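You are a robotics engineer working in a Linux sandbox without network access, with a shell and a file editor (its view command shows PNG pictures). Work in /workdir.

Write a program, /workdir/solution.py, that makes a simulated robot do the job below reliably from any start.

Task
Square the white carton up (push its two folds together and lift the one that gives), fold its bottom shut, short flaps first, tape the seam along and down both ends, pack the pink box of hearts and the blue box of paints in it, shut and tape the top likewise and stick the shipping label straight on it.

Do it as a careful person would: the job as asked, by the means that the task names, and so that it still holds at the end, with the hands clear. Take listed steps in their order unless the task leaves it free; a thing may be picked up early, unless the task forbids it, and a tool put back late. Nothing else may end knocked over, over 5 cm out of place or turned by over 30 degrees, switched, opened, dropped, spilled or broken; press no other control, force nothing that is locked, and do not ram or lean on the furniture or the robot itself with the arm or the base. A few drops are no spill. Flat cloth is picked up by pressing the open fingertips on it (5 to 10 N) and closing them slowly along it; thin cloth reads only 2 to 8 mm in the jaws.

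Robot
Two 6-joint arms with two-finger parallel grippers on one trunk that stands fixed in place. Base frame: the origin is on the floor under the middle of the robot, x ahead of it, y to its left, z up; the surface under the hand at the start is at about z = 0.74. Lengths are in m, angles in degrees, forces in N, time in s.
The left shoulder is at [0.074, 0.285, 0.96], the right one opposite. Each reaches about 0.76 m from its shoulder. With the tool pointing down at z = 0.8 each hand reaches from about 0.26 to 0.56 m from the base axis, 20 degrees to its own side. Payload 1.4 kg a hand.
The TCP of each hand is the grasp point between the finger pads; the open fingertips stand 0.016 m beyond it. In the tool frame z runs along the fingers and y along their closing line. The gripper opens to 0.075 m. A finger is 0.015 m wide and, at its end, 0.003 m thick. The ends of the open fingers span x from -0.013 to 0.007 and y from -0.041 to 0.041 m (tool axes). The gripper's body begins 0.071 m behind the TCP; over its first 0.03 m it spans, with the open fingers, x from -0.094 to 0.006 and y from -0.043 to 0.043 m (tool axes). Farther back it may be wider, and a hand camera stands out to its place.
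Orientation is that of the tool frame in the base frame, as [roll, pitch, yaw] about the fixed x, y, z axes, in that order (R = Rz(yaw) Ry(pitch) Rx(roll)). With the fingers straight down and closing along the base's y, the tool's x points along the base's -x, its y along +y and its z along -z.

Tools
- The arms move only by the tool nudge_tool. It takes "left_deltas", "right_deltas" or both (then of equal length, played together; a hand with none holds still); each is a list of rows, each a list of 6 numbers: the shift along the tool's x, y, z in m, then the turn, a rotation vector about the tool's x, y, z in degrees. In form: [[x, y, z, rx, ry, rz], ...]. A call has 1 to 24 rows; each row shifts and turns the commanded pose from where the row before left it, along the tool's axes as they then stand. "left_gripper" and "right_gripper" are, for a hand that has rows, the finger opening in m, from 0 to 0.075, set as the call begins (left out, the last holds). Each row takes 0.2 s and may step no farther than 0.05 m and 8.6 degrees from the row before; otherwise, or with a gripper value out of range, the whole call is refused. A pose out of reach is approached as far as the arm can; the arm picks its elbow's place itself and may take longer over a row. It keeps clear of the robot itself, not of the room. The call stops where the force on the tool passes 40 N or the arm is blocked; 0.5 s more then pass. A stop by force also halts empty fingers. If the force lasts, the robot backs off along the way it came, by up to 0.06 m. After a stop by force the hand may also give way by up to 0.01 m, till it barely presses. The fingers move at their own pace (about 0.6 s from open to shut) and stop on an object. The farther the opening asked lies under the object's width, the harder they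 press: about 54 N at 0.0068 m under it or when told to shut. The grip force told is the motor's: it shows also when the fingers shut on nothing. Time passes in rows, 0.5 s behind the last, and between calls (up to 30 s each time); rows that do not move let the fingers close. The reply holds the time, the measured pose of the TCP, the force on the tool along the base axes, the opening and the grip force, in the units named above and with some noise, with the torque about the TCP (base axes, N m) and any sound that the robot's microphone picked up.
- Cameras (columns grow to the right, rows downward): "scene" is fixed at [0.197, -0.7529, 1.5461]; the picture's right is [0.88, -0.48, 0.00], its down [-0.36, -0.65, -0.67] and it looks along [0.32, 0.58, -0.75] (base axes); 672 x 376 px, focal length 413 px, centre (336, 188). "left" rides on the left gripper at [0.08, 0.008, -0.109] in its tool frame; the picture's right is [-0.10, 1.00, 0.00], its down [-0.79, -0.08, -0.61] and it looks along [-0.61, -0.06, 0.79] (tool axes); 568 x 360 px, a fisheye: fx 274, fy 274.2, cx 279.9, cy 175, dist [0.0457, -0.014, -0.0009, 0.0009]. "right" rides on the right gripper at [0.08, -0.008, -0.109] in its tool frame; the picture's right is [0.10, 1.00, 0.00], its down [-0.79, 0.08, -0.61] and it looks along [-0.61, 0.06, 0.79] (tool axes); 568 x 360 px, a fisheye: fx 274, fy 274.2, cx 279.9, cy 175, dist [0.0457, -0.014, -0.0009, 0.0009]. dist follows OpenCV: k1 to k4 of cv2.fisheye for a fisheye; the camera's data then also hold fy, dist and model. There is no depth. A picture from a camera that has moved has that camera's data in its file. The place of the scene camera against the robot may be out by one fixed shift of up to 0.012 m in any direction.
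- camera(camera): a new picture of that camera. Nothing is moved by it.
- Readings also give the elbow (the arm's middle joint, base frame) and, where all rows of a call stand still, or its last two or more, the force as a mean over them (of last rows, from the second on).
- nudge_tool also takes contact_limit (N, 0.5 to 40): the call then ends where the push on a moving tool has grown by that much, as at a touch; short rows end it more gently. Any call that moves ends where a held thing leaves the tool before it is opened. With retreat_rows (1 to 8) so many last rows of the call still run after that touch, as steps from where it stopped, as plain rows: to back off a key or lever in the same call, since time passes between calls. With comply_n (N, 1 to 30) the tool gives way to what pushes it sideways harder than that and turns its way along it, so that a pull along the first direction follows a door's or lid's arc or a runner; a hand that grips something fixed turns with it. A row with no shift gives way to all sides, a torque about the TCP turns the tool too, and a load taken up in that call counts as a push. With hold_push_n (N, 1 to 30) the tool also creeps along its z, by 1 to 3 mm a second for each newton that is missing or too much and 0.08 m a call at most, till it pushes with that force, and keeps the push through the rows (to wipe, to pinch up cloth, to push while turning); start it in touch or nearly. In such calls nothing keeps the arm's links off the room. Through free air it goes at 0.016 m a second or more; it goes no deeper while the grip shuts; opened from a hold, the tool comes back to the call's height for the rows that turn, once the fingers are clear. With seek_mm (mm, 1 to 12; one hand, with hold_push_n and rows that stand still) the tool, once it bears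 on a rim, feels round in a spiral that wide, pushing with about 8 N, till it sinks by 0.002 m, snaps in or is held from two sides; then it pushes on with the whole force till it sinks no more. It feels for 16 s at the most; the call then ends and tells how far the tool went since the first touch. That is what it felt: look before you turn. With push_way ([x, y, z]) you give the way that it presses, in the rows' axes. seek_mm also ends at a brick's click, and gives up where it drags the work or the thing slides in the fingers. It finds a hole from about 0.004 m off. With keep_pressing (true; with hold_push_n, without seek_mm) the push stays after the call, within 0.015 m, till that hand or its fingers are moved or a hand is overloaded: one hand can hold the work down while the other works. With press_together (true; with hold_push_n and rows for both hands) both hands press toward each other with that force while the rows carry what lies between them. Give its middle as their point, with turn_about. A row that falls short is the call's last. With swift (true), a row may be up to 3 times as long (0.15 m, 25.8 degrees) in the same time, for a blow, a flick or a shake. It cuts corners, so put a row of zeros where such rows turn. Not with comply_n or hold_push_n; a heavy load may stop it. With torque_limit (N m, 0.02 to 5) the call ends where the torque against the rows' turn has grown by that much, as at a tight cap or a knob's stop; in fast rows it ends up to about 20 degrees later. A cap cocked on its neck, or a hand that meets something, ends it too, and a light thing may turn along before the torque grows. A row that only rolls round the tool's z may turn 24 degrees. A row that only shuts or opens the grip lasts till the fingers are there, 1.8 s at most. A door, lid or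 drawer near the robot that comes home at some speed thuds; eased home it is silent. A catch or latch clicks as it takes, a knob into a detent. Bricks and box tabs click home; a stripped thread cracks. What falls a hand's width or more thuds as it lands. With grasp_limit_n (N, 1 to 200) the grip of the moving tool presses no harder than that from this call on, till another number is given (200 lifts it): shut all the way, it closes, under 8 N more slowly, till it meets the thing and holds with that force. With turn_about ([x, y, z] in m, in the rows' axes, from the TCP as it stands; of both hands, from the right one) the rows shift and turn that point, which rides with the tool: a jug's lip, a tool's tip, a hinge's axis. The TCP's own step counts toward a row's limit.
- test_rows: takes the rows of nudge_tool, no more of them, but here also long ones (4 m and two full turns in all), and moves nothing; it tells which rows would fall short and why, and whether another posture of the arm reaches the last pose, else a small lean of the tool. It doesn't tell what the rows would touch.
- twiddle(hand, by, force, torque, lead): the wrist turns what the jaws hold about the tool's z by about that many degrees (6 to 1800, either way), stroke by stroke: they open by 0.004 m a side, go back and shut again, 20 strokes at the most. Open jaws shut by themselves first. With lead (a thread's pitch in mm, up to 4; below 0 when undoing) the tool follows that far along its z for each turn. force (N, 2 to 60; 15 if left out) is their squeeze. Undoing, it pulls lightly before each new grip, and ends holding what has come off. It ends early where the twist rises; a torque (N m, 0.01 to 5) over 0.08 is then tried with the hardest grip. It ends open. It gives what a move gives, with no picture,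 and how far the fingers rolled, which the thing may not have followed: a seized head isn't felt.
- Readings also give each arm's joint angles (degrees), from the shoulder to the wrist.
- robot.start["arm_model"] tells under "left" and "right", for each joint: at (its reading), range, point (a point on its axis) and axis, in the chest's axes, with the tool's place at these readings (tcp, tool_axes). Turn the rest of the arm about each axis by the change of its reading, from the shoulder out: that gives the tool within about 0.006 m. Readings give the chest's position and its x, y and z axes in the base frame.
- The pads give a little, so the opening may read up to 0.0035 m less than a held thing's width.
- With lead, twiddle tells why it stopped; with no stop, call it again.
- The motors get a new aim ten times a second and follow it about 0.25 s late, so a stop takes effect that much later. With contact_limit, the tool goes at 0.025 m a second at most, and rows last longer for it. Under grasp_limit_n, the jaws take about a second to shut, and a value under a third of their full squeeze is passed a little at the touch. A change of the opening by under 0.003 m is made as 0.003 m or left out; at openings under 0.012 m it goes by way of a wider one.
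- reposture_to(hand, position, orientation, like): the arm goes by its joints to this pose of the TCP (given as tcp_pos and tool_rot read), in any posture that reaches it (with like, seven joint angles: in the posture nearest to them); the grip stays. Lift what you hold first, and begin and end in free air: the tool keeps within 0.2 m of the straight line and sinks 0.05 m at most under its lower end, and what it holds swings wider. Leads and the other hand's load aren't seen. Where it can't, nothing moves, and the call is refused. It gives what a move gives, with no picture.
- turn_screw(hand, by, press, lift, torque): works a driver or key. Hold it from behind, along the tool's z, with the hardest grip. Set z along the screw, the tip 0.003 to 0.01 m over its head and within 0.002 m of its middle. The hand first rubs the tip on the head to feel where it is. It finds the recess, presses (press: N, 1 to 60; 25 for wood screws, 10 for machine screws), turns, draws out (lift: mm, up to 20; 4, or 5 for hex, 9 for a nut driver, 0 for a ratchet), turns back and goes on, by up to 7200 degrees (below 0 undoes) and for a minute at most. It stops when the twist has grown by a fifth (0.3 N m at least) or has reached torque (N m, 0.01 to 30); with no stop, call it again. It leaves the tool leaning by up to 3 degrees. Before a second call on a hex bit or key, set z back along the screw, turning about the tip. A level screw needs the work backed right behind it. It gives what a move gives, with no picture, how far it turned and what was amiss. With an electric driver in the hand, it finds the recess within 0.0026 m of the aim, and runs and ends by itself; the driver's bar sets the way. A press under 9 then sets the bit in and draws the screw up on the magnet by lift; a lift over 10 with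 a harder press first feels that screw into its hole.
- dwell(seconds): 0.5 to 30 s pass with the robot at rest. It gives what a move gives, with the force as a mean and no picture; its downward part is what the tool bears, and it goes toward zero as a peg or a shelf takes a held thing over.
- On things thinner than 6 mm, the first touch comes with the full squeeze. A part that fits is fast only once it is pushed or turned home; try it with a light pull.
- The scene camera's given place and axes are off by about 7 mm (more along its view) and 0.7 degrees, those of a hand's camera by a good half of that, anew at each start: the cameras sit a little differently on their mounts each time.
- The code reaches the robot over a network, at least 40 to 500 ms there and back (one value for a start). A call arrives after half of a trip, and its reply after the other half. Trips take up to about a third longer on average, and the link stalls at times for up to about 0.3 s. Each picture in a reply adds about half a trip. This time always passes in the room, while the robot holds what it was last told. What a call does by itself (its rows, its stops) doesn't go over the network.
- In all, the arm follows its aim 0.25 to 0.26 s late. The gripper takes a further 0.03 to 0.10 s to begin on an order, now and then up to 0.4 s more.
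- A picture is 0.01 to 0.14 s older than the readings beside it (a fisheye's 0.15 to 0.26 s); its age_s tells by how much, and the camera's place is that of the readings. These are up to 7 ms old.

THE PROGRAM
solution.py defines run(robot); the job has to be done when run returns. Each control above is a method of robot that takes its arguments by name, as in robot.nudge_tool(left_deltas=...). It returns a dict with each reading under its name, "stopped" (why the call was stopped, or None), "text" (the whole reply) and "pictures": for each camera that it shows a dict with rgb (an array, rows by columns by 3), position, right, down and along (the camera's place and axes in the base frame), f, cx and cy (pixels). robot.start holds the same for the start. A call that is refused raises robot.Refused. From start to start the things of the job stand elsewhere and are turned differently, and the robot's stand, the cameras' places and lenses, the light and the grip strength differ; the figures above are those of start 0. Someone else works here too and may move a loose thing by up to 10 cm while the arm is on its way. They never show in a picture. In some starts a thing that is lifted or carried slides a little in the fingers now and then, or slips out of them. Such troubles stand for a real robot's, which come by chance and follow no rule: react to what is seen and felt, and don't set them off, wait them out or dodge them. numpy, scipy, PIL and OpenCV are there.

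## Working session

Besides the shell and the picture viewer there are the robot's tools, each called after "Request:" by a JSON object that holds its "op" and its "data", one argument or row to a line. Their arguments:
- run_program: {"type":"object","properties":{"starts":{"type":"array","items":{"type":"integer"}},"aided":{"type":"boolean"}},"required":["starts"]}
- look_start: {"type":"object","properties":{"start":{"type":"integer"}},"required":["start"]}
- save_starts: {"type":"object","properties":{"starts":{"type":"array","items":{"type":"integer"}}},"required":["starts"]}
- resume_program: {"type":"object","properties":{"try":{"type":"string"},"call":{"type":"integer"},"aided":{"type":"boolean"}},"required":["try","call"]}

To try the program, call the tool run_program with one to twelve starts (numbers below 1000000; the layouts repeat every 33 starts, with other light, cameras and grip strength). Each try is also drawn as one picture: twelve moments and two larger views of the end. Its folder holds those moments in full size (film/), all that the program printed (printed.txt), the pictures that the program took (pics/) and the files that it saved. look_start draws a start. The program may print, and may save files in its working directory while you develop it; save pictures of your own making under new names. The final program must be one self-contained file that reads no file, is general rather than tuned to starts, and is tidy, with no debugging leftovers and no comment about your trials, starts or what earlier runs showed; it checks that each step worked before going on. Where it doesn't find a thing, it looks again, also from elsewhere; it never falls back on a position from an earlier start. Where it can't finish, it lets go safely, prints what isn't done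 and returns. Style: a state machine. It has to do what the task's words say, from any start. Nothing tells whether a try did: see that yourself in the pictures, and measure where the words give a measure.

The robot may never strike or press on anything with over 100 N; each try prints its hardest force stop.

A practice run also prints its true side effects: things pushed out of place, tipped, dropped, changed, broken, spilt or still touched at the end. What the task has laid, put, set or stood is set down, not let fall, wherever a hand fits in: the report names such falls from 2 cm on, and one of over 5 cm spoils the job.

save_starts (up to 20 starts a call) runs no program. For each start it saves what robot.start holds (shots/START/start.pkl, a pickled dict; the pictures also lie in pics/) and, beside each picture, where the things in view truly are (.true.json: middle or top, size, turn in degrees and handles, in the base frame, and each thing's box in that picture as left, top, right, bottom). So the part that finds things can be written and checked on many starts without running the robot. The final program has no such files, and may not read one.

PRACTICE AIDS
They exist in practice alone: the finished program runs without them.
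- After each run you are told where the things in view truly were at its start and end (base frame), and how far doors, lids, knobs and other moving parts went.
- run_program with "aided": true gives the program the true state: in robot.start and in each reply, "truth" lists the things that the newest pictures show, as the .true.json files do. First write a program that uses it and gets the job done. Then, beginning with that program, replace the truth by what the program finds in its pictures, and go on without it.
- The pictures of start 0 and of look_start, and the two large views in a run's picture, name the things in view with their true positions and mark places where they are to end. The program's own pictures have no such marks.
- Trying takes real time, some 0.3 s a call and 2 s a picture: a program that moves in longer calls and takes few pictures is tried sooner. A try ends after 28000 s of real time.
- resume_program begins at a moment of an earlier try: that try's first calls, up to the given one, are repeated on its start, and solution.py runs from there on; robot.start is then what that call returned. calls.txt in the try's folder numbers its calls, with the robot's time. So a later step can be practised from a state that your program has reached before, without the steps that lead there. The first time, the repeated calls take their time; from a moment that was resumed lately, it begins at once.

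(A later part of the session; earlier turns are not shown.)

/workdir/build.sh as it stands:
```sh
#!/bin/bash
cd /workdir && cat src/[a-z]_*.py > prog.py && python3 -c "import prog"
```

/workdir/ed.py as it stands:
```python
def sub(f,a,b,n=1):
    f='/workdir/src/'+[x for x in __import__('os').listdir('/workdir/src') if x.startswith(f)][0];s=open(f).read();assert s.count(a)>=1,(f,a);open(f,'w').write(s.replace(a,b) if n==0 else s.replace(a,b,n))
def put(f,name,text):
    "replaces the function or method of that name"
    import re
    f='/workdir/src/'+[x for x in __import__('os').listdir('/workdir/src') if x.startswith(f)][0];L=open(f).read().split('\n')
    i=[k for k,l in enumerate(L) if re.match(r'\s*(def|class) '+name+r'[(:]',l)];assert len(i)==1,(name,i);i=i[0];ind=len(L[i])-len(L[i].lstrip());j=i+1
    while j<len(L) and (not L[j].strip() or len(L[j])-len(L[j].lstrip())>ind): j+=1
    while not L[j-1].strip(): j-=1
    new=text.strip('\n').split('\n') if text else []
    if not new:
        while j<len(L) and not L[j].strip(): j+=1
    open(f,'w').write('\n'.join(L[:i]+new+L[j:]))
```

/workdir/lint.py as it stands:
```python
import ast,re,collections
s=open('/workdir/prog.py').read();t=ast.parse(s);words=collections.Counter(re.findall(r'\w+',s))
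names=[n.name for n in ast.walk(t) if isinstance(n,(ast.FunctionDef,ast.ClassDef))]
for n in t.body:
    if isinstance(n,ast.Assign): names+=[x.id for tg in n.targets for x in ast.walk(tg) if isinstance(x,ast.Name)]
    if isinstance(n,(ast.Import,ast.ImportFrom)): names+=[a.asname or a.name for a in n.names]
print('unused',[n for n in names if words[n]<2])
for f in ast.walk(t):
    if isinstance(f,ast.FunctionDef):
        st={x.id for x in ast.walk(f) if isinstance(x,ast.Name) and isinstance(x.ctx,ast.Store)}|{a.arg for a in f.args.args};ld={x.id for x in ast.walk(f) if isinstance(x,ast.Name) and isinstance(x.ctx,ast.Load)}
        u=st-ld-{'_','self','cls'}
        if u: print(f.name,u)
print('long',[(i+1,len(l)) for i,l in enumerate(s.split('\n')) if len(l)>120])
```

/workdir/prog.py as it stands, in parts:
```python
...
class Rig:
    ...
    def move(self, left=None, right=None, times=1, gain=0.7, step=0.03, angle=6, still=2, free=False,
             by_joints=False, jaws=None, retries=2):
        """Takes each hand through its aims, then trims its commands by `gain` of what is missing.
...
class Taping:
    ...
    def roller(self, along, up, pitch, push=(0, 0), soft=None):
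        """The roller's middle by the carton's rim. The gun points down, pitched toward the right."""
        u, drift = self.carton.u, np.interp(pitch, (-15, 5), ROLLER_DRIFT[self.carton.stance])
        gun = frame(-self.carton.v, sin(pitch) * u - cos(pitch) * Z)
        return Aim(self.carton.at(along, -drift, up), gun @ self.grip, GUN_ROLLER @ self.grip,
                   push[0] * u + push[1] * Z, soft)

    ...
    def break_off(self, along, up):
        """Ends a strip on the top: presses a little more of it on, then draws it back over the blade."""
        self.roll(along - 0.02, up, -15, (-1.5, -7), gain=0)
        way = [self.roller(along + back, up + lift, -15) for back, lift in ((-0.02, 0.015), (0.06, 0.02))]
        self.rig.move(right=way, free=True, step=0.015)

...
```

Request:
{"op": "resume_program", "data": {
  "try": "116_start104",
  "call": 248,
  "aided": true
}}

```text
start 104: the program ran to its end; ended at 1063 s after 240 calls; force stops 0; side effects: ro carton back bottom is still touched; picture: runs/123_start104/film.png
truly, at the start (base frame, m): white carton middle [0.321, -0.072, 0.742], turned -63.0 degrees; pink box of hearts middle [0.363, 0.114, 0.76], turned 124.0 degrees; white carton inside top [0.281, -0.093, 0.813], turned -63.0 degrees; blue box of paints middle [0.402, 0.269, 0.757], turned -107.0 degrees; shipping label middle [0.514, 0.173, 0.815], turned -85.0 degrees; white carton left wall middle [0.307, -0.046, 0.748], turned to 2.0 degrees (shut 90.0, open 0.0); white carton left bottom flap middle [0.234, -0.084, 0.748], turned to 0.0 degrees (shut 90.0, open 0.0); white carton front bottom flap middle [0.244, -0.112, 0.742], turned to 0.0 degrees (shut 90.0, open 0.0); white carton left top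 flap middle [0.38, -0.008, 0.748], turned to 0.0 degrees (shut 90.0, open 0.0); white carton front top flap middle [0.397, -0.033, 0.742], turned to 0.0 degrees (shut 90.0, open 0.0); white carton back wall middle [0.385, -0.197, 0.751], turned to 178.0 degrees (shut 90.0, open 0.0); white carton back bottom flap middle [0.309, -0.236, 0.751], turned to 0.0 degrees (shut 90.0, open 0.0); white carton back top flap middle [0.462, -0.157, 0.751], turned to 0.0 degrees (shut 90.0, open 0.0); white carton right wall middle [0.399, -0.223, 0.744], turned to 2.0 degrees (shut 90.0, open 0.0); white carton right bottom flap middle [0.326, -0.261, 0.744], turned to -0.0 degrees (shut 90.0, open 0.0); label feeder middle [0.547, 0.175, 0.777], turned -85.0 degrees
truly, at the end (base frame, m): white carton middle [0.394, -0.044, 0.861], turned -83.0 degrees; white carton inside top [0.465, -0.035, 0.906], turned -83.0 degrees; blue box of paints middle [0.28, 0.337, 0.757], turned -144.0 degrees; white carton left bottom flap middle [0.457, 0.031, 0.908], turned to 90.0 degrees (shut 90.0, open 0.0); white carton front bottom flap middle [0.43, -0.039, 0.912], turned to 90.1 degrees (shut 90.0, open 0.0); white carton back bottom flap middle [0.502, -0.031, 0.912], turned to 90.3 degrees (shut 90.0, open 0.0); white carton left wall middle [0.453, 0.066, 0.861], turned to 89.8 degrees (shut 90.0, open 0.0); white carton back wall middle [0.537, -0.026, 0.861], turned to 90.2 degrees (shut 90.0, open 0.0); white carton left top flap middle [0.453, 0.065, 0.779], turned to 1.0 degrees (shut 90.0, open 0.0); white carton right wall middle [0.478, -0.136, 0.861], turned to 89.8 degrees (shut 90.0, open 0.0); white carton front top flap middle [0.393, -0.044, 0.775], turned to -2.0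 degrees (shut 90.0, open 0.0); white carton right top flap middle [0.478, -0.136, 0.779], turned to 0.0 degrees (shut 90.0, open 0.0); red tape gun middle [0.547, -0.311, 0.769], turned 169.0 degrees; carton leaflet middle [0.774, -0.151, 0.873], turned -82.0 degrees
truly, parts that move: white carton left wall turns from 90 (shut) to 0 (open) degrees: 2 at the start, 2 to 89.8 on the way, 89.8 at the end; white carton left bottom flap turns from 90 (shut) to 0 (open) degrees: 0 at the start, 0 to 90 on the way, 90 at the end; white carton front bottom flap turns from 90 (shut) to 0 (open) degrees: 0 at the start, 0 to 90.3 on the way, 90.1 at the end; white carton left top flap turns from 90 (shut) to 0 (open) degrees: 0 at the start, 0 to 1.1 on the way, 1 at the end; white carton front top flap turns from 90 (shut) to 0 (open) degrees: 0 at the start, -2.4 to 1.4 on the way, -2 at the end; white carton back wall turns from 90 (shut) to 0 (open) degrees: 178 at the start, 90.2 to 178 on the way, 90.2 at the end; white carton back bottom flap turns from 90 (shut) to 0 (open) degrees: 0 at the start, 0 to 90.3 on the way, 90.3 at the end; white carton back top flap turns from 90 (shut) to 0 (open) degrees: 0 at the start, 0 to 6.9 on the way, 6.9 at the end
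tape: the gun slipped out of the hand
tape: the gun has slid in the jaws
Tape at the bottom, on the right wall, the seam and the left wall: [0.064 0.032 0.   ] m
```

```bash
cd /workdir; grep -n "^==\|SETBACK" runs/123_start104/log.txt | cut -c1-220; grep -v "fit " runs/123_start104/log.txt | grep -B4 -A12 "break_off" | cut -c1-230 | head -40
```

```text
1:== #248 0s tape
3:!! SETBACK Slipped the gun slipped out of the hand [('tape', 2990), ('lay', 2707), ('up_right_wall', 2653), ('travel', 706), ('move', 567), ('after_stop', 586)]
4:== #250 501s recover
38:== #268 539s fetch_gun
46:== #276 567s recover
78:== #291 602s fetch_gun
86:== #298 628s recover
118:== #314 660s fetch_gun
126:== #321 682s recover
158:== #337 718s fetch_gun
166:== #345 744s recover
198:== #362 784s fetch_gun
217:== #379 826s recover
249:== #395 865s close_carton
251:== #395 865s take_gun
272:== #414 908s tape
288:!! SETBACK Mishap the gun has slid in the jaws [('tape', 2990), ('lay', 2707), ('up_right_wall', 2658)]
289:== #430 943s recover
329:== #455 990s check_tape
345:== #469 1017s close_carton
347:== #469 1017s take_gun
368:== #487 1054s tape
370:!! SETBACK Slipped the gun slipped out of the hand [('tape', 2990), ('lay', 2707), ('up_right_wall', 2653), ('travel', 706), ('move', 567), ('after_stop', 586)]
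#423 931s climb/roll:2627 r e[1 9 9] 2d F[2 1 -2] R6 g22 L53/6 H[46 -14 4][-47 3 14] BW=90 Bb=90 Fb=90 Lb=90 |389 -43 861 y-83 t90
#424 933s <genexpr>/roll:2627 r e[8 1 14] 2d F[1 0 -1] R6 g22 L56/6 H[45 -13 4][-48 4 14] BW=90 Bb=90 Fb=90 Lb=90 |389 -43 861 y-83 t90
#425 935s climb/roll:2627 r e[-3 5 -7] 1d F[-1 0 0] R7 g22 L46/6 H[45 -14 3][-49 3 14] BW=90 Bb=90 Fb=90 Lb=90 |389 -43 861 y-83 t90
#426 938s up_right_wall/roll:2627 r e[-2 -1 -7] 1d F[-4 -2 -6] R6 g22 L65/6 H[47 -15 3][-45 2 15] BW=90 Bb=90 Fb=90 Lb=90 |389 -43 861 y-83 t90 >> ['heard: rip']
#427 939s break_off/roll:2627 r e[-2 0 -1] 0d F[0 1 -8] R6 g22 L56/4 H[46 -15 3][-46 1 15] BW=90 Bb=90 Fb=90 Lb=90 |389 -43 861 y-83 t90 >> ['heard: rip']
#428 pic scene break_off/roll:2627
#429 943s up_right_wall/break_off:2665 r e[1 4 7] 1d F[-2 -1 2] R7 g22 L59/5 H[46 -12 4][-47 5 14] BW=90 Bb=90 Fb=90 Lb=90 Rb=90 |389 -43 861 y-83 t90
#430 pic scene up_right_wall/break_off:2665
!! SETBACK Mishap the gun has slid in the jaws [('tape', 2990), ('lay', 2707), ('up_right_wall', 2658)]
== #430 943s recover
#431 946s recover/draw_back:616 l e[-1 1 0] 0d F[0 0 0] R3 g44 r e[0 2 0] 0d F[-2 0 0] R5 g22 L49/6 H[45 -14 3][-48 4 14] BW=90 Bb=90 Fb=90 Lb=90 Rb=90 |389 -43 861 y-83 t90
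#432 948s draw_back/step_clear:633 l e[0 2 -3] 1d F[0 0 1] R1 g44 BW=90 Bb=90 Fb=90 Lb=90 Rb=90 |389 -43 861 y-83 t90
#433 950s draw_back/step_clear:633 l e[0 -1 -4] 1d F[0 1 2] R2 g44 BW=90 Bb=90 Fb=90 Lb=90 Rb=90 |389 -43 861 y-83 t90
#434 951s draw_back/step_clear:633 r e[1 3 6] 1d F[-5 -1 -1] R5 g22 L43/5 H[45 -12 4][-47 5 14] BW=90 Bb=90 Fb=90 Lb=90 Rb=90 |389 -43 861 y-83 t90 >> ['heard: snap']
#436 958s recover:3088 l e[-4 0 -1] 1d F[1 0 -1] R3 g44 BW=90 Bb=90 Fb=90 Lb=90 Rb=90 |389 -43 861 y-83 t90
#438 966s put_down/put:1837 r e[-2 2 3] 0d F[0 0 -2] R6 g22 H[43 -7 -6][-49 10 6] Lb=90 |389 -43 861 y-83 t90
#439 968s let_go/go:1792 r e[-5 6 -2] 1d F[0 0 0] R3 g22 H[44 -9 -7][-49 9 6] Lb=90 |389 -43 861 y-83 t90
#440 969s let_go/go:1792 r e[6 -4 6] 1d F[0 0 -2] R6 g22 H[42 -7 -6][-49 10 6] Lb=90 |389 -43 861 y-83 t90
#441 970s let_go/go:1792 r e[-5 4 0] 1d F[0 0 -2] R3 g22 H[44 -7 -7][-49 11 6] Lb=90 |389 -43 861 y-83 t90
#442 972s let_go/go:1792 r e[-1 2 -1] 0d F[0 -1 -1] R4 g22 Lb=90 |389 -43 861 y-83 t90
```

```bash
cd /workdir; grep -v "fit " runs/123_start104/log.txt | tail -32 | cut -c1-260
```

```text
#462 1008s views_of_ends/look_again:1644 l e[-2 1 -6] 2d F[0 0 2] R4 g75 BW=90 Bb=90 Fb=90 Lb=90 Rb=90 |389 -43 861 y-83 t90
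#463 pic left views_of_ends/look_again:1645
#464 1011s views_of_ends/look_again:1644 r e[-5 0 -1] 1d F[1 0 0] R1 g75 BW=90 Bb=90 Fb=90 Lb=90 Rb=90 |389 -43 861 y-83 t90
#465 pic right views_of_ends/look_again:1645
#466 1014s views_of_ends/look_again:1644 r e[-1 3 4] 0d F[1 0 0] R5 g75 BW=90 Bb=90 Fb=90 Lb=90 Rb=90 |389 -43 861 y-83 t90
#467 pic right views_of_ends/look_again:1645
#468 1017s views_of_ends/look_again:1644 r e[-2 1 1] 1d F[1 0 0] R3 g75 BW=90 Bb=90 Fb=90 Lb=90 Rb=90 |389 -43 861 y-83 t90
#469 pic right views_of_ends/look_again:1645
== #469 1017s close_carton
   leeway 2.65 slant 8 pitch 76 hold [-0.04  -0.011  0.003] [ 0.37 -0.35 -0.86]
== #469 1017s take_gun
#470 1027s take_gun/clasp:2554 r e[-3 4 2] 1d F[1 0 -1] R4 g75 BW=90 Bb=90 Fb=90 Lb=90 Rb=90 |389 -43 861 y-83 t90
#471 1030s take_gun/clasp:2555 l e[-3 1 -4] 1d F[0 1 2] R6 g75 BW=90 Bb=90 Fb=90 Lb=90 Rb=90 |389 -43 861 y-83 t90
#472 1032s take_gun/clasp:2556 l e[-4 2 -10] 2d F[0 1 2] R3 g75 BW=90 Bb=90 Fb=90 Lb=90 Rb=90 |389 -43 861 y-83 t90
#473 1033s take_gun/clasp:2556 l e[1 -1 -3] 0d F[-1 1 3] R1 g75 BW=90 Bb=90 Fb=90 Lb=90 Rb=90 |389 -43 861 y-83 t90
#474 1035s take_gun/clasp:2557 l e[-10 5 -11] 3d F[0 1 1] R3 g75 BW=90 Bb=90 Fb=90 Lb=90 Rb=90 |389 -43 861 y-83 t90
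#475 1036s take_gun/clasp:2559 l e[-11 7 -10] 4d F[1 0 -3] R5 g60 BW=90 Bb=90 Fb=90 Lb=90 Rb=90 |390 -43 861 y-83 t90
#476 1038s take_gun/clasp:2559 l e[-2 6 0] 1d F[1 -1 -8] R14 g44 L54/3 BW=90 Bb=90 Fb=90 Lb=90 Rb=90 Bt=6 Ft=-2 |393 -44 861 y-83 t90
#477 1040s take_gun/clasp:2560 l e[-1 5 3] 1d F[1 -1 -12] R17 g44 L79/5 BW=90 Bb=90 Fb=90 Lb=90 Rb=90 Bt=7 Ft=-2 |393 -44 861 y-83 t90
#478 1041s take_gun/clasp:2560 l e[-1 5 3] 1d F[1 -1 -12] R15 g44 L79/5 BW=90 Bb=90 Fb=90 Lb=90 Rb=90 Bt=7 Ft=-2 |393 -44 861 y-83 t90
#479 1044s hover/hover:1813 r e[1 -1 4] 1d F[0 0 -2] R4 g60 BW=90 Bb=90 Fb=90 Lb=90 Rb=90 Bt=7 Ft=-2 |394 -44 861 y-83 t90
#480 pic scene find/pictures:1640
#481 pic left find/pictures:1640
#482 pic right find/pictures:1640
#483 1048s seize/go:1792 r e[-2 4 -2] 1d F[0 0 0] R2 g60 BW=90 Bb=90 Fb=90 Lb=90 Ft=-2 |394 -44 861 y-83 t90
#484 1049s seize/go:1792 r e[-1 3 -1] 0d F[0 0 1] R1 g60 BW=90 Bb=90 Fb=90 Lb=90 Ft=-2 |394 -44 861 y-83 t90
#485 1051s seize/go:1792 r e[1 0 1] 0d F[0 0 0] R2 g60 BW=90 Bb=90 Fb=90 Lb=90 Ft=-2 |394 -44 861 y-83 t90
#486 1052s pick/seize:1820 r e[1 0 1] 0d F[0 0 0] R2 g22 BW=90 Bb=90 Fb=90 Lb=90 Ft=-2 |394 -44 861 y-83 t90
#487 1054s seize/go:1792 r e[-1 2 4] 0d F[0 0 -2] R5 g22 H[45 -8 -5][-47 9 8] BW=90 Bb=90 Fb=90 Lb=90 Ft=-2 |394 -44 861 y-83 t90
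== #487 1054s tape
#488 1063s lay/up_right_wall:2653 r e[9 -50 1] 8d F[0 1 -5] R1 g0 L81/13 q[-11 -11 141 -47 79 19] c[-3 -16 145 -61 81 17] T[1 0 0] H[307 -63 34][313 -61 128] BW=90 Bb=90 Fb=90 Lb=90 Ft=-2 |394 -44 861 y-83 t90 >> ['stopped in row 23 (right hand): the held thin
!! SETBACK Slipped the gun slipped out of the hand [('tape', 2990), ('lay', 2707), ('up_right_wall', 2653), ('travel', 706), ('move', 567), ('after_stop', 586)]
```

```bash
cd /workdir; cat > /tmp/e.py <<'E'
import sys; sys.path.insert(0,'/workdir')
from ed import *
sub('j',"""        way = [self.roller(along + back, up + lift, -15) for back, lift in ((-0.02, 0.015), (0.06, 0.02))]
        self.rig.move(right=way, free=True, step=0.015)""","""        self.rig.move(right=[self.roller(along + back, up + lift, -15)
                             for back, lift in ((-0.02, 0.015), (0.06, 0.02), (0.07, 0.07))], free=True, step=0.015)""")
E
python3 /tmp/e.py; ./build.sh; python3 lint.py; ./rs "" "" "most=7"
```

```text
unused []
long []
```

Request:
{"op": "run_program", "data": {
  "starts": [158,154,143,149,137,136,132,134,138,152,155,159],
  "aided": true
}}

```text
start 158: the program ran to its end; ended at 1261 s after 626 calls; force stops 0; side effects: none; picture: runs/124_start158/film.png
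truly, at the start (base frame, m): pink box of hearts middle [0.408, 0.064, 0.76], turned 106.0 degrees; white carton inside top [0.494, -0.108, 0.813], turned -116.0 degrees; blue box of paints middle [0.413, 0.247, 0.757], turned -79.0 degrees; shipping label middle [0.559, 0.266, 0.815], turned -117.0 degrees; white carton back bottom flap middle [0.394, -0.215, 0.751], turned to 0.0 degrees (shut 90.0, open 0.0); white carton left bottom flap middle [0.473, -0.064, 0.748], turned to 0.0 degrees (shut 90.0, open 0.0); white carton right bottom flap middle [0.384, -0.243, 0.744], turned to -0.0 degrees (shut 90.0, open 0.0); white carton front bottom flap middle [0.456, -0.089, 0.742], turned to 0.0 degrees (shut 90.0, open 0.0); label feeder middle [0.589, 0.251, 0.777], turned -117.0 degrees; white carton back wall middle [0.472, -0.253, 0.751], turned to 178.0 degrees (shut 90.0, open 0.0); white carton right wall middle [0.458, -0.28, 0.744], turned to 2.0 degrees (shut 90.0, open 0.0); white carton left wall middle [0.547, -0.1, 0.748], turned to 2.0 degrees (shut 90.0, open 0.0); white carton back top flap middle [0.549, -0.291, 0.751], turned to 0.0 degrees (shut 90.0, open 0.0); white carton right top flap middle [0.532, -0.316, 0.744], turned to -0.0 degrees (shut 90.0, open 0.0)
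truly, at the end (base frame, m): shipping label middle [0.417, -0.088, 0.845], turned -176.0 degrees; white carton right top flap middle [0.45, -0.152, 0.839], turned to 89.8 degrees (shut 90.0, open 0.0); white carton right wall middle [0.452, -0.188, 0.792], turned to 89.9 degrees (shut 90.0, open 0.0); white carton back top flap middle [0.411, -0.088, 0.843], turned to 90.1 degrees (shut 90.0, open 0.0); white carton back wall middle [0.375, -0.09, 0.792], turned to 90.1 degrees (shut 90.0, open 0.0); white carton front top flap middle [0.483, -0.084, 0.843], turned to 90.1 degrees (shut 90.0, open 0.0); label feeder middle [0.589, 0.251, 0.777], turned -117.0 degrees; red tape gun middle [0.584, -0.479, 0.769], turned -14.0 degrees
truly, parts that move: white carton back bottom flap turns from 90 (shut) to 0 (open) degrees: 0 at the start, 0 to 90.3 on the way, 89.9 at the end; white carton left bottom flap turns from 90 (shut) to 0 (open) degrees: 0 at the start, 0 to 124.5 on the way, 89.7 at the end; white carton right bottom flap turns from 90 (shut) to 0 (open) degrees: -0 at the start, -0 to 118.9 on the way, 89.7 at the end; white carton front bottom flap turns from 90 (shut) to 0 (open) degrees: 0 at the start, 0 to 90.3 on the way, 90 at the end; white carton back wall turns from 90 (shut) to 0 (open) degrees: 178 at the start, 45 to 178 on the way, 90.1 at the end; white carton right wall turns from 90 (shut) to 0 (open) degrees: 2 at the start, 2 to 135.1 on the way, 89.9 at the end; white carton left wall turns from 90 (shut) to 0 (open) degrees: 2 at the start, 2 to 135.1 on the way, 89.9 at the end; white carton back top flap turns from 90 (shut) to 0 (open) degrees: 0 at the start, -0.8 to 90.3 on the way, 90.1 at the end
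Tape at the bottom, on the right wall, the seam and the left wall: [0.062 0.199 0.058] m
Tape at the top, on the right wall, the seam and the left wall: [0.08  0.199 0.08 ] m
The label is turned by 1 degrees and lies 0.004 m from its goal.
The job is done.

start 154: the program ran to its end; ended at 1372 s after 644 calls; force stops 0; side effects: none; picture: runs/124_start154/film.png
truly, at the start (base frame, m): white carton middle [0.319, -0.073, 0.742], turned -73.0 degrees; pink box of hearts middle [0.316, 0.127, 0.76], turned 25.0 degrees; white carton inside top [0.276, -0.086, 0.813], turned -73.0 degrees; blue box of paints middle [0.473, 0.169, 0.757], turned -120.0 degrees; shipping label middle [0.603, 0.083, 0.815], turned -78.0 degrees; white carton back bottom flap middle [0.278, -0.232, 0.751], turned to 0.0 degrees (shut 90.0, open 0.0); white carton back wall middle [0.36, -0.207, 0.751], turned to 178.0 degrees (shut 90.0, open 0.0); white carton front bottom flap middle [0.236, -0.098, 0.742], turned to 0.0 degrees (shut 90.0, open 0.0); white carton left bottom flap middle [0.231, -0.069, 0.748], turned to 0.0 degrees (shut 90.0, open 0.0); white carton left wall middle [0.31, -0.044, 0.748], turned to 2.0 degrees (shut 90.0, open 0.0); white carton back top flap middle [0.443, -0.181, 0.751], turned to 0.0 degrees (shut 90.0, open 0.0); white carton front top flap middle [0.401, -0.048, 0.742], turned to 0.0 degrees (shut 90.0, open 0.0); white carton left top flap middle [0.389, -0.02, 0.748], turned to 0.0 degrees (shut 90.0, open 0.0); label feeder middle [0.635, 0.089, 0.777], turned -78.0 degrees; red tape gun middle [0.418, -0.549, 0.769], turned 28.0 degrees
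truly, at the end (base frame, m): white carton middle [0.533, -0.069, 0.792], turned -86.0 degrees; shipping label middle [0.435, -0.076, 0.845], turned -176.0 degrees; white carton right top flap middle [0.465, -0.14, 0.839], turned to 89.7 degrees (shut 90.0, open 0.0); white carton right wall middle [0.468, -0.176, 0.792], turned to 89.3 degrees (shut 90.0, open 0.0); red tape gun middle [0.421, -0.546, 0.769], turned 28.0 degrees; white carton back top flap middle [0.425, -0.078, 0.843], turned to 89.8 degrees (shut 90.0, open 0.0); white carton back wall middle [0.389, -0.08, 0.792], turned to 90.7 degrees (shut 90.0, open 0.0); white carton front top flap middle [0.497, -0.071, 0.843], turned to 89.7 degrees (shut 90.0, open 0.0); white carton left top flap middle [0.457, -0.008, 0.839], turned to 89.7 degrees (shut 90.0, open 0.0); white carton left wall middle [0.454, 0.027, 0.792], turned to 89.3 degrees (shut 90.0, open 0.0); carton leaflet middle [0.737, -0.321, 0.873], turned -90.0 degrees; label feeder middle [0.635, 0.089, 0.777], turned -78.0 degrees
truly, parts that move: white carton back bottom flap turns from 90 (shut) to 0 (open) degrees: 0 at the start, -2.2 to 90.3 on the way, 90 at the end; white carton back wall turns from 90 (shut) to 0 (open) degrees: 178 at the start, 45 to 178 on the way, 90.7 at the end; white carton front bottom flap turns from 90 (shut) to 0 (open) degrees: 0 at the start, -1.7 to 90.3 on the way, 90 at the end; white carton left bottom flap turns from 90 (shut) to 0 (open) degrees: 0 at the start, 0 to 112 on the way, 89.7 at the end; white carton left wall turns from 90 (shut) to 0 (open) degrees: 2 at the start, 2 to 135 on the way, 89.3 at the end; white carton back top flap turns from 90 (shut) to 0 (open) degrees: 0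 at the start, 0 to 90.3 on the way, 89.8 at the end; white carton front top flap turns from 90 (shut) to 0 (open) degrees: 0 at the start, -0.3 to 90.3 on the way, 89.7 at the end; white carton left top flap turns from 90 (shut) to 0 (open) degrees: 0 at the start, -1.2 to 102.8 on the way, 89.7 at the end
Tape at the bottom, on the right wall, the seam and the left wall: [0.04  0.199 0.058] m
Tape at the top, on the right wall, the seam and the left wall: [0.08  0.199 0.08 ] m
The label is turned by 0 degrees and lies 0.004 m from its goal.
The job is done.

start 143: the program ran to its end; ended at 1394 s after 691 calls; force stops 0; side effects: none; picture: runs/124_start143/film.png
truly, at the start (base frame, m): white carton middle [0.353, -0.032, 0.742], turned -75.0 degrees; pink box of hearts middle [0.33, 0.167, 0.76], turned 158.0 degrees; white carton inside top [0.31, -0.044, 0.813], turned -75.0 degrees; blue box of paints middle [0.413, 0.393, 0.757], turned 32.0 degrees; shipping label middle [0.542, 0.226, 0.815], turned -62.0 degrees; white carton left bottom flap middle [0.266, -0.024, 0.748], turned to 0.0 degrees (shut 90.0, open 0.0); white carton front bottom flap middle [0.269, -0.054, 0.742], turned to 0.0 degrees (shut 90.0, open 0.0); white carton left wall middle [0.345, -0.003, 0.748], turned to 2.0 degrees (shut 90.0, open 0.0); white carton back bottom flap middle [0.305, -0.19, 0.751], turned to 0.0 degrees (shut 90.0, open 0.0); white carton left top flap middle [0.425, 0.018, 0.748], turned to 0.0 degrees (shut 90.0, open 0.0); white carton front top flap middle [0.436, -0.01, 0.742], turned to 0.0 degrees (shut 90.0, open 0.0); white carton back wall middle [0.389, -0.168, 0.751], turned to 178.0 degrees (shut 90.0, open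 0.0); label feeder middle [0.571, 0.241, 0.777], turned -62.0 degrees; white carton back top flap middle [0.472, -0.146, 0.751], turned to 0.0 degrees (shut 90.0, open 0.0); red tape gun middle [0.515, -0.354, 0.769], turned 21.0 degrees
truly, at the end (base frame, m): shipping label middle [0.407, -0.09, 0.845], turned -175.0 degrees; white carton right top flap middle [0.443, -0.152, 0.839], turned to 89.8 degrees (shut 90.0, open 0.0); white carton right wall middle [0.445, -0.188, 0.792], turned to 90.0 degrees (shut 90.0, open 0.0); red tape gun middle [0.52, -0.354, 0.769], turned 21.0 degrees; white carton back top flap middle [0.402, -0.089, 0.843], turned to 90.2 degrees (shut 90.0, open 0.0); white carton back wall middle [0.366, -0.091, 0.792], turned to 90.0 degrees (shut 90.0, open 0.0); white carton front top flap middle [0.474, -0.083, 0.843], turned to 90.1 degrees (shut 90.0, open 0.0); label feeder middle [0.571, 0.241, 0.777], turned -62.0 degrees
truly, parts that move: white carton left bottom flap turns from 90 (shut) to 0 (open) degrees: 0 at the start, 0 to 126.8 on the way, 89.7 at the end; white carton front bottom flap turns from 90 (shut) to 0 (open) degrees: 0 at the start, 0 to 90.3 on the way, 90.1 at the end; white carton left wall turns from 90 (shut) to 0 (open) degrees: 2 at the start, 2 to 135.1 on the way, 90 at the end; white carton back bottom flap turns from 90 (shut) to 0 (open) degrees: 0 at the start, -0.4 to 90.3 on the way, 90 at the end; white carton left top flap turns from 90 (shut) to 0 (open) degrees: 0 at the start, -1.7 to 102.8 on the way, 89.8 at the end; white carton front top flap turns from 90 (shut) to 0 (open) degrees: 0 at the start, -0.2 to 90.3 on the way, 90.1 at the end; white carton back wall turns from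 90 (shut) to 0 (open) degrees: 178 at the start, 45 to 178 on the way, 90 at the end; white carton back top flap turns from 90 (shut) to 0 (open) degrees: 0 at the start, -0.2 to 90.4 on the way, 90.2 at the end
Tape at the bottom, on the right wall, the seam and the left wall: [0.062 0.199 0.058] m
pack: the blue box slipped out of the hand
Tape at the top, on the right wall, the seam and the left wall: [0.08  0.135 0.   ] m
Tape at the top, on the right wall, the seam and the left wall: [0.08  0.199 0.08 ] m
The label is turned by 0 degrees and lies 0.003 m from its goal.
The job is done.

start 149: the program ran to its end; ended at 1280 s after 650 calls; force stops 0; side effects: none; picture: runs/124_start149/film.png
truly, at the start (base frame, m): white carton middle [0.488, -0.04, 0.742], turned -102.0 degrees; pink box of hearts middle [0.485, 0.168, 0.76], turned -114.0 degrees; white carton inside top [0.444, -0.031, 0.813], turned -102.0 degrees; blue box of paints middle [0.717, 0.008, 0.757], turned -170.0 degrees; shipping label middle [0.645, 0.21, 0.815], turned -67.0 degrees; white carton back bottom flap middle [0.375, -0.159, 0.751], turned to 0.0 degrees (shut 90.0, open 0.0); white carton right bottom flap middle [0.372, -0.189, 0.744], turned to -0.0 degrees (shut 90.0, open 0.0); white carton front bottom flap middle [0.403, -0.022, 0.742], turned to 0.0 degrees (shut 90.0, open 0.0); white carton left bottom flap middle [0.413, 0.006, 0.748], turned to 0.0 degrees (shut 90.0, open 0.0); white carton back wall middle [0.459, -0.177, 0.751], turned to 178.0 degrees (shut 90.0, open 0.0); white carton right wall middle [0.453, -0.207, 0.744], turned to 2.0 degrees (shut 90.0, open 0.0); white carton left wall middle [0.494, -0.01, 0.748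], turned to 2.0 degrees (shut 90.0, open 0.0); white carton back top flap middle [0.544, -0.194, 0.751], turned to 0.0 degrees (shut 90.0, open 0.0); white carton right top flap middle [0.534, -0.223, 0.744], turned to -0.0 degrees (shut 90.0, open 0.0); white carton front top flap middle [0.572, -0.058, 0.742], turned to 0.0 degrees (shut 90.0, open 0.0); white carton left top flap middle [0.575, -0.027, 0.748], turned to 0.0 degrees (shut 90.0, open 0.0)
truly, at the end (base frame, m): shipping label middle [0.424, -0.078, 0.845], turned -175.0 degrees; white carton right top flap middle [0.458, -0.141, 0.839], turned to 89.8 degrees (shut 90.0, open 0.0); white carton right wall middle [0.461, -0.176, 0.792], turned to 89.6 degrees (shut 90.0, open 0.0); white carton back top flap middle [0.416, -0.078, 0.843], turned to 90.1 degrees (shut 90.0, open 0.0); white carton back wall middle [0.381, -0.081, 0.792], turned to 90.3 degrees (shut 90.0, open 0.0); white carton front top flap middle [0.489, -0.071, 0.843], turned to 90.1 degrees (shut 90.0, open 0.0); red tape gun middle [0.631, -0.478, 0.769], turned 32.0 degrees; label feeder middle [0.675, 0.223, 0.777], turned -67.0 degrees
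truly, parts that move: white carton back bottom flap turns from 90 (shut) to 0 (open) degrees: 0 at the start, -1.5 to 90.3 on the way, 90 at the end; white carton right bottom flap turns from 90 (shut) to 0 (open) degrees: -0 at the start, -0.2 to 123.6 on the way, 89.7 at the end; white carton front bottom flap turns from 90 (shut) to 0 (open) degrees: 0 at the start, -5 to 90.3 on the way, 90 at the end; white carton left bottom flap turns from 90 (shut) to 0 (open) degrees: 0 at the start, 0 to 112 on the way, 89.7 at the end; white carton back wall turns from 90 (shut) to 0 (open) degrees: 178 at the start, 45 to 178 on the way, 90.3 at the end; white carton right wall turns from 90 (shut) to 0 (open) degrees: 2 at the start, 2 to 135 on the way, 89.6 at the end; white carton left wall turns from 90 (shut) to 0 (open) degrees: 2 at the start, 2 to 135 on the way, 89.6 at the end; white carton back top flap turns from 90 (shut) to 0 (open) degrees: 0 at the start, 0 to 90.3 on the way, 90.1 at the end
Tape at the bottom, on the right wall, the seam and the left wall: [0.061 0.199 0.058] m
Tape at the top, on the right wall, the seam and the left wall: [0.08  0.199 0.08 ] m
The label is turned by 0 degrees and lies 0.003 m from its goal.
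The job is done.

start 137: the program ran to its end; ended at 1253 s after 631 calls; force stops 0; side effects: none; picture: runs/124_start137/film.png
truly, at the start (base frame, m): white carton middle [0.321, -0.072, 0.742], turned -63.0 degrees; pink box of hearts middle [0.363, 0.114, 0.76], turned 124.0 degrees; white carton inside top [0.281, -0.093, 0.813], turned -63.0 degrees; blue box of paints middle [0.402, 0.269, 0.757], turned -107.0 degrees; shipping label middle [0.514, 0.173, 0.815], turned -85.0 degrees; white carton left wall middle [0.307, -0.046, 0.748], turned to 2.0 degrees (shut 90.0, open 0.0); white carton left bottom flap middle [0.234, -0.084, 0.748], turned to 0.0 degrees (shut 90.0, open 0.0); white carton front bottom flap middle [0.244, -0.112, 0.742], turned to 0.0 degrees (shut 90.0, open 0.0); white carton left top flap middle [0.38, -0.008, 0.748], turned to 0.0 degrees (shut 90.0, open 0.0); white carton front top flap middle [0.397, -0.033, 0.742], turned to 0.0 degrees (shut 90.0, open 0.0); white carton back wall middle [0.385, -0.197, 0.751], turned to 178.0 degrees (shut 90.0, open 0.0); white carton back bottom flap middle [0.309, -0.236, 0.751], turned to 0.0 degrees (shut 90.0, open 0.0); white carton back top flap middle [0.462, -0.157, 0.751], turned to 0.0 degrees (shut 90.0, open 0.0); label feeder middle [0.547, 0.175, 0.777], turned -85.0 degrees; red tape gun middle [0.426, -0.415, 0.769], turned 19.0 degrees; carton leaflet middle [0.728, -0.168, 0.873], turned -89.0 degrees
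truly, at the end (base frame, m): white carton middle [0.525, -0.079, 0.792], turned -88.0 degrees; shipping label middle [0.424, -0.085, 0.845], turned -178.0 degrees; red tape gun middle [0.427, -0.415, 0.769], turned 18.0 degrees; white carton right top flap middle [0.455, -0.148, 0.839], turned to 89.8 degrees (shut 90.0, open 0.0); white carton right wall middle [0.456, -0.184, 0.792], turned to 89.8 degrees (shut 90.0, open 0.0); white carton back top flap middle [0.417, -0.083, 0.843], turned to 90.1 degrees (shut 90.0, open 0.0); label feeder middle [0.547, 0.175, 0.777], turned -85.0 degrees; white carton back wall middle [0.381, -0.084, 0.792], turned to 90.2 degrees (shut 90.0, open 0.0); white carton front top flap middle [0.489, -0.081, 0.843], turned to 90.1 degrees (shut 90.0, open 0.0); white carton left top flap middle [0.451, -0.016, 0.839], turned to 89.8 degrees (shut 90.0, open 0.0); white carton left wall middle [0.449, 0.02, 0.792], turned to 89.8 degrees (shut 90.0, open 0.0); carton leaflet middle [0.728, -0.168, 0.873], turned -89.0 degrees
truly, parts that move: white carton left wall turns from 90 (shut) to 0 (open) degrees: 2 at the start, 2 to 135.1 on the way, 89.8 at the end; white carton left bottom flap turns from 90 (shut) to 0 (open) degrees: 0 at the start, 0 to 119 on the way, 89.7 at the end; white carton front bottom flap turns from 90 (shut) to 0 (open) degrees: 0 at the start, -0.2 to 90.3 on the way, 90 at the end; white carton left top flap turns from 90 (shut) to 0 (open) degrees: 0 at the start, -0.9 to 102.8 on the way, 89.8 at the end; white carton front top flap turns from 90 (shut) to 0 (open) degrees: 0 at the start, -0.5 to 90.3 on the way, 90.1 at the end; white carton back wall turns from 90 (shut) to 0 (open) degrees: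 178 at the start, 45 to 178 on the way, 90.2 at the end; white carton back bottom flap turns from 90 (shut) to 0 (open) degrees: 0 at the start, -0.3 to 90.3 on the way, 90 at the end; white carton back top flap turns from 90 (shut) to 0 (open) degrees: 0 at the start, -2 to 90.3 on the way, 90.1 at the end
Tape at the bottom, on the right wall, the seam and the left wall: [0.062 0.199 0.061] m
Tape at the top, on the right wall, the seam and the left wall: [0.08  0.199 0.08 ] m
The label is turned by -1 degrees and lies 0.003 m from its goal.
The job is done.

start 136: the program ran to its end; ended at 1246 s after 625 calls; force stops 0; side effects: none; picture: runs/124_start136/film.png
truly, at the start (base frame, m): white carton middle [0.48, -0.098, 0.742], turned -79.0 degrees; pink box of hearts middle [0.444, 0.095, 0.76], turned -94.0 degrees; white carton inside top [0.436, -0.107, 0.813], turned -79.0 degrees; blue box of paints middle [0.462, 0.263, 0.757], turned -64.0 degrees; shipping label middle [0.617, 0.244, 0.815], turned -75.0 degrees; white carton left bottom flap middle [0.394, -0.084, 0.748], turned to 0.0 degrees (shut 90.0, open 0.0); white carton front bottom flap middle [0.395, -0.114, 0.742], turned to 0.0 degrees (shut 90.0, open 0.0); white carton back bottom flap middle [0.422, -0.252, 0.751], turned to 0.0 degrees (shut 90.0, open 0.0); white carton left wall middle [0.474, -0.069, 0.748], turned to 2.0 degrees (shut 90.0, open 0.0); white carton back wall middle [0.506, -0.236, 0.751], turned to 178.0 degrees (shut 90.0, open 0.0); label feeder middle [0.648, 0.252, 0.777], turned -75.0 degrees; white carton left top flap middle [0.555, -0.053, 0.748], turned to 0.0 degrees (shut 90.0, open 0.0); white carton front top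 flap middle [0.565, -0.082, 0.742], turned to 0.0 degrees (shut 90.0, open 0.0); white carton back top flap middle [0.591, -0.219, 0.751], turned to 0.0 degrees (shut 90.0, open 0.0)
truly, at the end (base frame, m): white carton middle [0.522, -0.073, 0.792], turned -85.0 degrees; shipping label middle [0.423, -0.078, 0.845], turned -174.0 degrees; white carton right top flap middle [0.456, -0.145, 0.839], turned to 89.7 degrees (shut 90.0, open 0.0); white carton right wall middle [0.459, -0.181, 0.792], turned to 89.8 degrees (shut 90.0, open 0.0); white carton back top flap middle [0.414, -0.083, 0.843], turned to 90.0 degrees (shut 90.0, open 0.0); red tape gun middle [0.559, -0.423, 0.769], turned 21.0 degrees; white carton back wall middle [0.378, -0.086, 0.792], turned to 90.2 degrees (shut 90.0, open 0.0); white carton front top flap middle [0.486, -0.076, 0.843], turned to 90.0 degrees (shut 90.0, open 0.0); label feeder middle [0.648, 0.252, 0.777], turned -75.0 degrees
truly, parts that move: white carton left bottom flap turns from 90 (shut) to 0 (open) degrees: 0 at the start, 0 to 125.9 on the way, 89.7 at the end; white carton front bottom flap turns from 90 (shut) to 0 (open) degrees: 0 at the start, -0.3 to 90.4 on the way, 90 at the end; white carton back bottom flap turns from 90 (shut) to 0 (open) degrees: 0 at the start, -0.9 to 90.3 on the way, 90 at the end; white carton left wall turns from 90 (shut) to 0 (open) degrees: 2 at the start, 2 to 135 on the way, 89.8 at the end; white carton back wall turns from 90 (shut) to 0 (open) degrees: 178 at the start, 45 to 178 on the way, 90.2 at the end; white carton left top flap turns from 90 (shut) to 0 (open) degrees: 0 at the start, -1.8 to 102.8 on the way, 89.7 at the end; white carton front top flap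 turns from 90 (shut) to 0 (open) degrees: 0 at the start, -0.6 to 90.3 on the way, 90 at the end; white carton back top flap turns from 90 (shut) to 0 (open) degrees: 0 at the start, -0.9 to 90.3 on the way, 90 at the end
Tape at the bottom, on the right wall, the seam and the left wall: [0.062 0.199 0.058] m
Tape at the top, on the right wall, the seam and the left wall: [0.08  0.199 0.08 ] m
The label is turned by 0 degrees and lies 0.003 m from its goal.
The job is done.

start 132: the program ran to its end; ended at 1436 s after 659 calls; force stops 0; side effects: none; picture: runs/124_start132/film.png
truly, at the start (base frame, m): white carton middle [0.342, -0.257, 0.742], turned -59.0 degrees; pink box of hearts middle [0.338, 0.001, 0.76], turned -50.0 degrees; white carton inside top [0.303, -0.28, 0.813], turned -59.0 degrees; blue box of paints middle [0.336, 0.182, 0.757], turned -81.0 degrees; shipping label middle [0.553, 0.025, 0.815], turned -111.0 degrees; white carton left wall middle [0.326, -0.231, 0.748], turned to 2.0 degrees (shut 90.0, open 0.0); white carton back wall middle [0.414, -0.377, 0.751], turned to 178.0 degrees (shut 90.0, open 0.0); white carton front bottom flap middle [0.268, -0.302, 0.742], turned to 0.0 degrees (shut 90.0, open 0.0); white carton left bottom flap middle [0.255, -0.274, 0.748], turned to 0.0 degrees (shut 90.0, open 0.0); white carton left top flap middle [0.397, -0.189, 0.748], turned to 0.0 degrees (shut 90.0, open 0.0); white carton front top flap middle [0.416, -0.213, 0.742], turned to 0.0 degrees (shut 90.0, open 0.0); white carton back bottom flap middle [0.34, -0.421, 0.751], turned to 0.0 degrees (shut 90.0, open 0.0); white carton back top flap middle [0.488, -0.332, 0.751], turned to 0.0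 degrees (shut 90.0, open 0.0); white carton right wall middle [0.429, -0.403, 0.744], turned to 2.0 degrees (shut 90.0, open 0.0); white carton right bottom flap middle [0.359, -0.445, 0.744], turned to -0.0 degrees (shut 90.0, open 0.0); white carton right top flap middle [0.5, -0.36, 0.744], turned to -0.0 degrees (shut 90.0, open 0.0)
truly, at the end (base frame, m): white carton middle [0.466, -0.093, 0.792], turned -90.0 degrees; white carton inside top [0.395, -0.093, 0.748], turned -90.0 degrees; shipping label middle [0.365, -0.092, 0.845], turned -180.0 degrees; white carton right top flap middle [0.394, -0.159, 0.839], turned to 89.8 degrees (shut 90.0, open 0.0); white carton right wall middle [0.394, -0.195, 0.792], turned to 89.8 degrees (shut 90.0, open 0.0); white carton back top flap middle [0.358, -0.093, 0.843], turned to 90.1 degrees (shut 90.0, open 0.0); white carton front top flap middle [0.431, -0.093, 0.843], turned to 90.1 degrees (shut 90.0, open 0.0); white carton back wall middle [0.323, -0.093, 0.792], turned to 90.2 degrees (shut 90.0, open 0.0); red tape gun middle [0.4, -0.606, 0.769], turned 9.0 degrees; white carton left top flap middle [0.395, -0.027, 0.839], turned to 89.8 degrees (shut 90.0, open 0.0); white carton left wall middle [0.395, 0.009, 0.792], turned to 89.8 degrees (shut 90.0, open 0.0); carton leaflet middle [0.742, -0.31, 0.873], turned -87.0 degrees; label feeder middle [0.583, 0.013, 0.777], turned -111.0 degrees
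truly, parts that move: white carton left wall turns from 90 (shut) to 0 (open) degrees: 2 at the start, 2 to 135 on the way, 89.8 at the end; white carton back wall turns from 90 (shut) to 0 (open) degrees: 178 at the start, 45 to 178 on the way, 90.2 at the end; white carton front bottom flap turns from 90 (shut) to 0 (open) degrees: 0 at the start, -5.2 to 90.3 on the way, 90 at the end; white carton left bottom flap turns from 90 (shut) to 0 (open) degrees: 0 at the start, 0 to 112.3 on the way, 89.7 at the end; white carton left top flap turns from 90 (shut) to 0 (open) degrees: 0 at the start, -1.3 to 102.8 on the way, 89.8 at the end; white carton front top flap turns from 90 (shut) to 0 (open) degrees: 0 at the start, -0.4 to 90.3 on the way, 90.1 at the end; white carton back bottom flap turns from 90 (shut) to 0 (open) degrees: 0 at the start, -1.5 to 90.3 on the way, 90 at the end; white carton back top flap turns from 90 (shut) to 0 (open) degrees: 0 at the start, -0.3 to 90.3 on the way, 90.1 at the end
Tape at the bottom, on the right wall, the seam and the left wall: [0.061 0.199 0.059] m
Tape at the top, on the right wall, the seam and the left wall: [0.08  0.199 0.08 ] m
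The label is turned by 0 degrees and lies 0.001 m from its goal.
The job is done.

start 134: the program ran to its end; ended at 1297 s after 681 calls; force stops 0; side effects: none; picture: runs/124_start134/film.png
truly, at the start (base frame, m): white carton middle [0.477, -0.194, 0.742], turned -58.0 degrees; pink box of hearts middle [0.447, 0.044, 0.76], turned 173.0 degrees; white carton inside top [0.439, -0.218, 0.813], turned -58.0 degrees; blue box of paints middle [0.518, 0.235, 0.757], turned -123.0 degrees; shipping label middle [0.607, -0.002, 0.815], turned -60.0 degrees; white carton left bottom flap middle [0.391, -0.212, 0.748], turned to 0.0 degrees (shut 90.0, open 0.0); white carton front bottom flap middle [0.404, -0.24, 0.742], turned to 0.0 degrees (shut 90.0, open 0.0); white carton left wall middle [0.461, -0.168, 0.748], turned to 2.0 degrees (shut 90.0, open 0.0); white carton left top flap middle [0.531, -0.125, 0.748], turned to 0.0 degrees (shut 90.0, open 0.0); white carton front top flap middle [0.55, -0.148, 0.742], turned to 0.0 degrees (shut 90.0, open 0.0); white carton back bottom flap middle [0.478, -0.358, 0.751], turned to 0.0 degrees (shut 90.0, open 0.0); white carton back wall middle [0.551, -0.313, 0.751], turned to 178.0 degrees (shut 90.0, open 0.0); white carton back top flap middle [0.624, -0.267, 0.751], turned to 0.0 degrees (shut 90.0, open 0.0)
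truly, at the end (base frame, m): white carton middle [0.536, -0.173, 0.792], turned -102.0 degrees; shipping label middle [0.389, -0.151, 0.845], turned -178.0 degrees; white carton right top flap middle [0.451, -0.222, 0.839], turned to 89.7 degrees (shut 90.0, open 0.0); white carton right wall middle [0.444, -0.257, 0.792], turned to 89.9 degrees (shut 90.0, open 0.0); white carton back top flap middle [0.43, -0.15, 0.843], turned to 89.9 degrees (shut 90.0, open 0.0); white carton front top flap middle [0.501, -0.165, 0.843], turned to 90.0 degrees (shut 90.0, open 0.0); white carton back wall middle [0.395, -0.143, 0.792], turned to 90.1 degrees (shut 90.0, open 0.0); white carton left top flap middle [0.479, -0.093, 0.839], turned to 89.7 degrees (shut 90.0, open 0.0); white carton left wall middle [0.487, -0.058, 0.792], turned to 89.9 degrees (shut 90.0, open 0.0); red tape gun middle [0.64, -0.589, 0.769], turned 13.0 degrees
truly, parts that move: white carton left bottom flap turns from 90 (shut) to 0 (open) degrees: 0 at the start, 0 to 128.2 on the way, 89.7 at the end; white carton front bottom flap turns from 90 (shut) to 0 (open) degrees: 0 at the start, 0 to 90.3 on the way, 90 at the end; white carton left wall turns from 90 (shut) to 0 (open) degrees: 2 at the start, 2 to 135.1 on the way, 89.9 at the end; white carton left top flap turns from 90 (shut) to 0 (open) degrees: 0 at the start, -1.1 to 102.8 on the way, 89.7 at the end; white carton front top flap turns from 90 (shut) to 0 (open) degrees: 0 at the start, -0.9 to 90.3 on the way, 90 at the end; white carton back bottom flap turns from 90 (shut) to 0 (open) degrees: 0 at the start, 0 to 90.3 on the way, 90 at the end; white carton back wall turns from 90 (shut) to 0 (open) degrees: 178 at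 the start, 45 to 178 on the way, 90.1 at the end; white carton back top flap turns from 90 (shut) to 0 (open) degrees: 0 at the start, 0 to 90.3 on the way, 89.9 at the end
Tape at the bottom, on the right wall, the seam and the left wall: [0.064 0.199 0.062] m
Tape at the top, on the right wall, the seam and the left wall: [0.08  0.199 0.08 ] m
The label is turned by -2 degrees and lies 0.006 m from its goal.
The job is done.

start 138: the program ran to its end; ended at 1611 s after 717 calls; force stops 0; side effects: none; picture: runs/124_start138/film.png
truly, at the start (base frame, m): white carton middle [0.382, -0.179, 0.742], turned -94.0 degrees; pink box of hearts middle [0.354, 0.009, 0.76], turned -123.0 degrees; white carton inside top [0.337, -0.176, 0.813], turned -94.0 degrees; blue box of paints middle [0.414, 0.197, 0.757], turned 116.0 degrees; shipping label middle [0.553, 0.015, 0.815], turned -106.0 degrees; white carton left bottom flap middle [0.301, -0.143, 0.748], turned to 0.0 degrees (shut 90.0, open 0.0); white carton front bottom flap middle [0.295, -0.173, 0.742], turned to 0.0 degrees (shut 90.0, open 0.0); white carton left wall middle [0.384, -0.149, 0.748], turned to 2.0 degrees (shut 90.0, open 0.0); white carton back bottom flap middle [0.286, -0.313, 0.751], turned to 0.0 degrees (shut 90.0, open 0.0); white carton left top flap middle [0.466, -0.155, 0.748], turned to 0.0 degrees (shut 90.0, open 0.0); white carton back wall middle [0.372, -0.319, 0.751], turned to 178.0 degrees (shut 90.0, open 0.0); white carton front top flap middle [0.468, -0.185, 0.742], turned to 0.0 degrees (shut 90.0, open 0.0); white carton back top flap middle [0.458, -0.325, 0.751], turned to 0.0 degrees (shut 90.0, open 0.0); label feeder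 middle [0.585, 0.006, 0.777], turned -106.0 degrees
truly, at the end (base frame, m): white carton middle [0.476, -0.092, 0.792], turned -90.0 degrees; white carton inside top [0.405, -0.092, 0.748], turned -90.0 degrees; shipping label middle [0.379, -0.097, 0.845], turned -179.0 degrees; white carton right top flap middle [0.405, -0.159, 0.839], turned to 89.9 degrees (shut 90.0, open 0.0); white carton right wall middle [0.405, -0.195, 0.792], turned to 89.8 degrees (shut 90.0, open 0.0); white carton back top flap middle [0.368, -0.093, 0.843], turned to 90.3 degrees (shut 90.0, open 0.0); white carton front top flap middle [0.441, -0.092, 0.843], turned to 90.1 degrees (shut 90.0, open 0.0); white carton back wall middle [0.333, -0.093, 0.792], turned to 90.2 degrees (shut 90.0, open 0.0); red tape gun middle [0.483, -0.554, 0.769], turned -5.0 degrees; white carton left top flap middle [0.404, -0.026, 0.839], turned to 89.9 degrees (shut 90.0, open 0.0); white carton left wall middle [0.404, 0.009, 0.792], turned to 89.8 degrees (shut 90.0, open 0.0)
truly, parts that move: white carton left bottom flap turns from 90 (shut) to 0 (open) degrees: 0 at the start, 0 to 128.6 on the way, 89.7 at the end; white carton front bottom flap turns from 90 (shut) to 0 (open) degrees: 0 at the start, -1.6 to 90.3 on the way, 90 at the end; white carton left wall turns from 90 (shut) to 0 (open) degrees: 2 at the start, 2 to 135 on the way, 89.8 at the end; white carton back bottom flap turns from 90 (shut) to 0 (open) degrees: 0 at the start, -1.5 to 90.3 on the way, 90 at the end; white carton left top flap turns from 90 (shut) to 0 (open) degrees: 0 at the start, -0.9 to 102.8 on the way, 89.9 at the end; white carton back wall turns from 90 (shut) to 0 (open) degrees: 178 at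 the start, 45 to 178 on the way, 90.2 at the end; white carton front top flap turns from 90 (shut) to 0 (open) degrees: 0 at the start, -1 to 90.3 on the way, 90.1 at the end; white carton back top flap turns from 90 (shut) to 0 (open) degrees: 0 at the start, 0 to 90.3 on the way, 90.3 at the end
clear_work_place: the pink box slipped out of the hand
tape: the gun slipped out of the hand
Tape at the bottom, on the right wall, the seam and the left wall: [0.059 0.199 0.062] m
Tape at the top, on the right wall, the seam and the left wall: [0.08  0.199 0.08 ] m
The label is turned by 0 degrees and lies 0.003 m from its goal.
The job is done.

start 152: the program ran to its end; ended at 1286 s after 614 calls; force stops 0; side effects: none; picture: runs/124_start152/film.png
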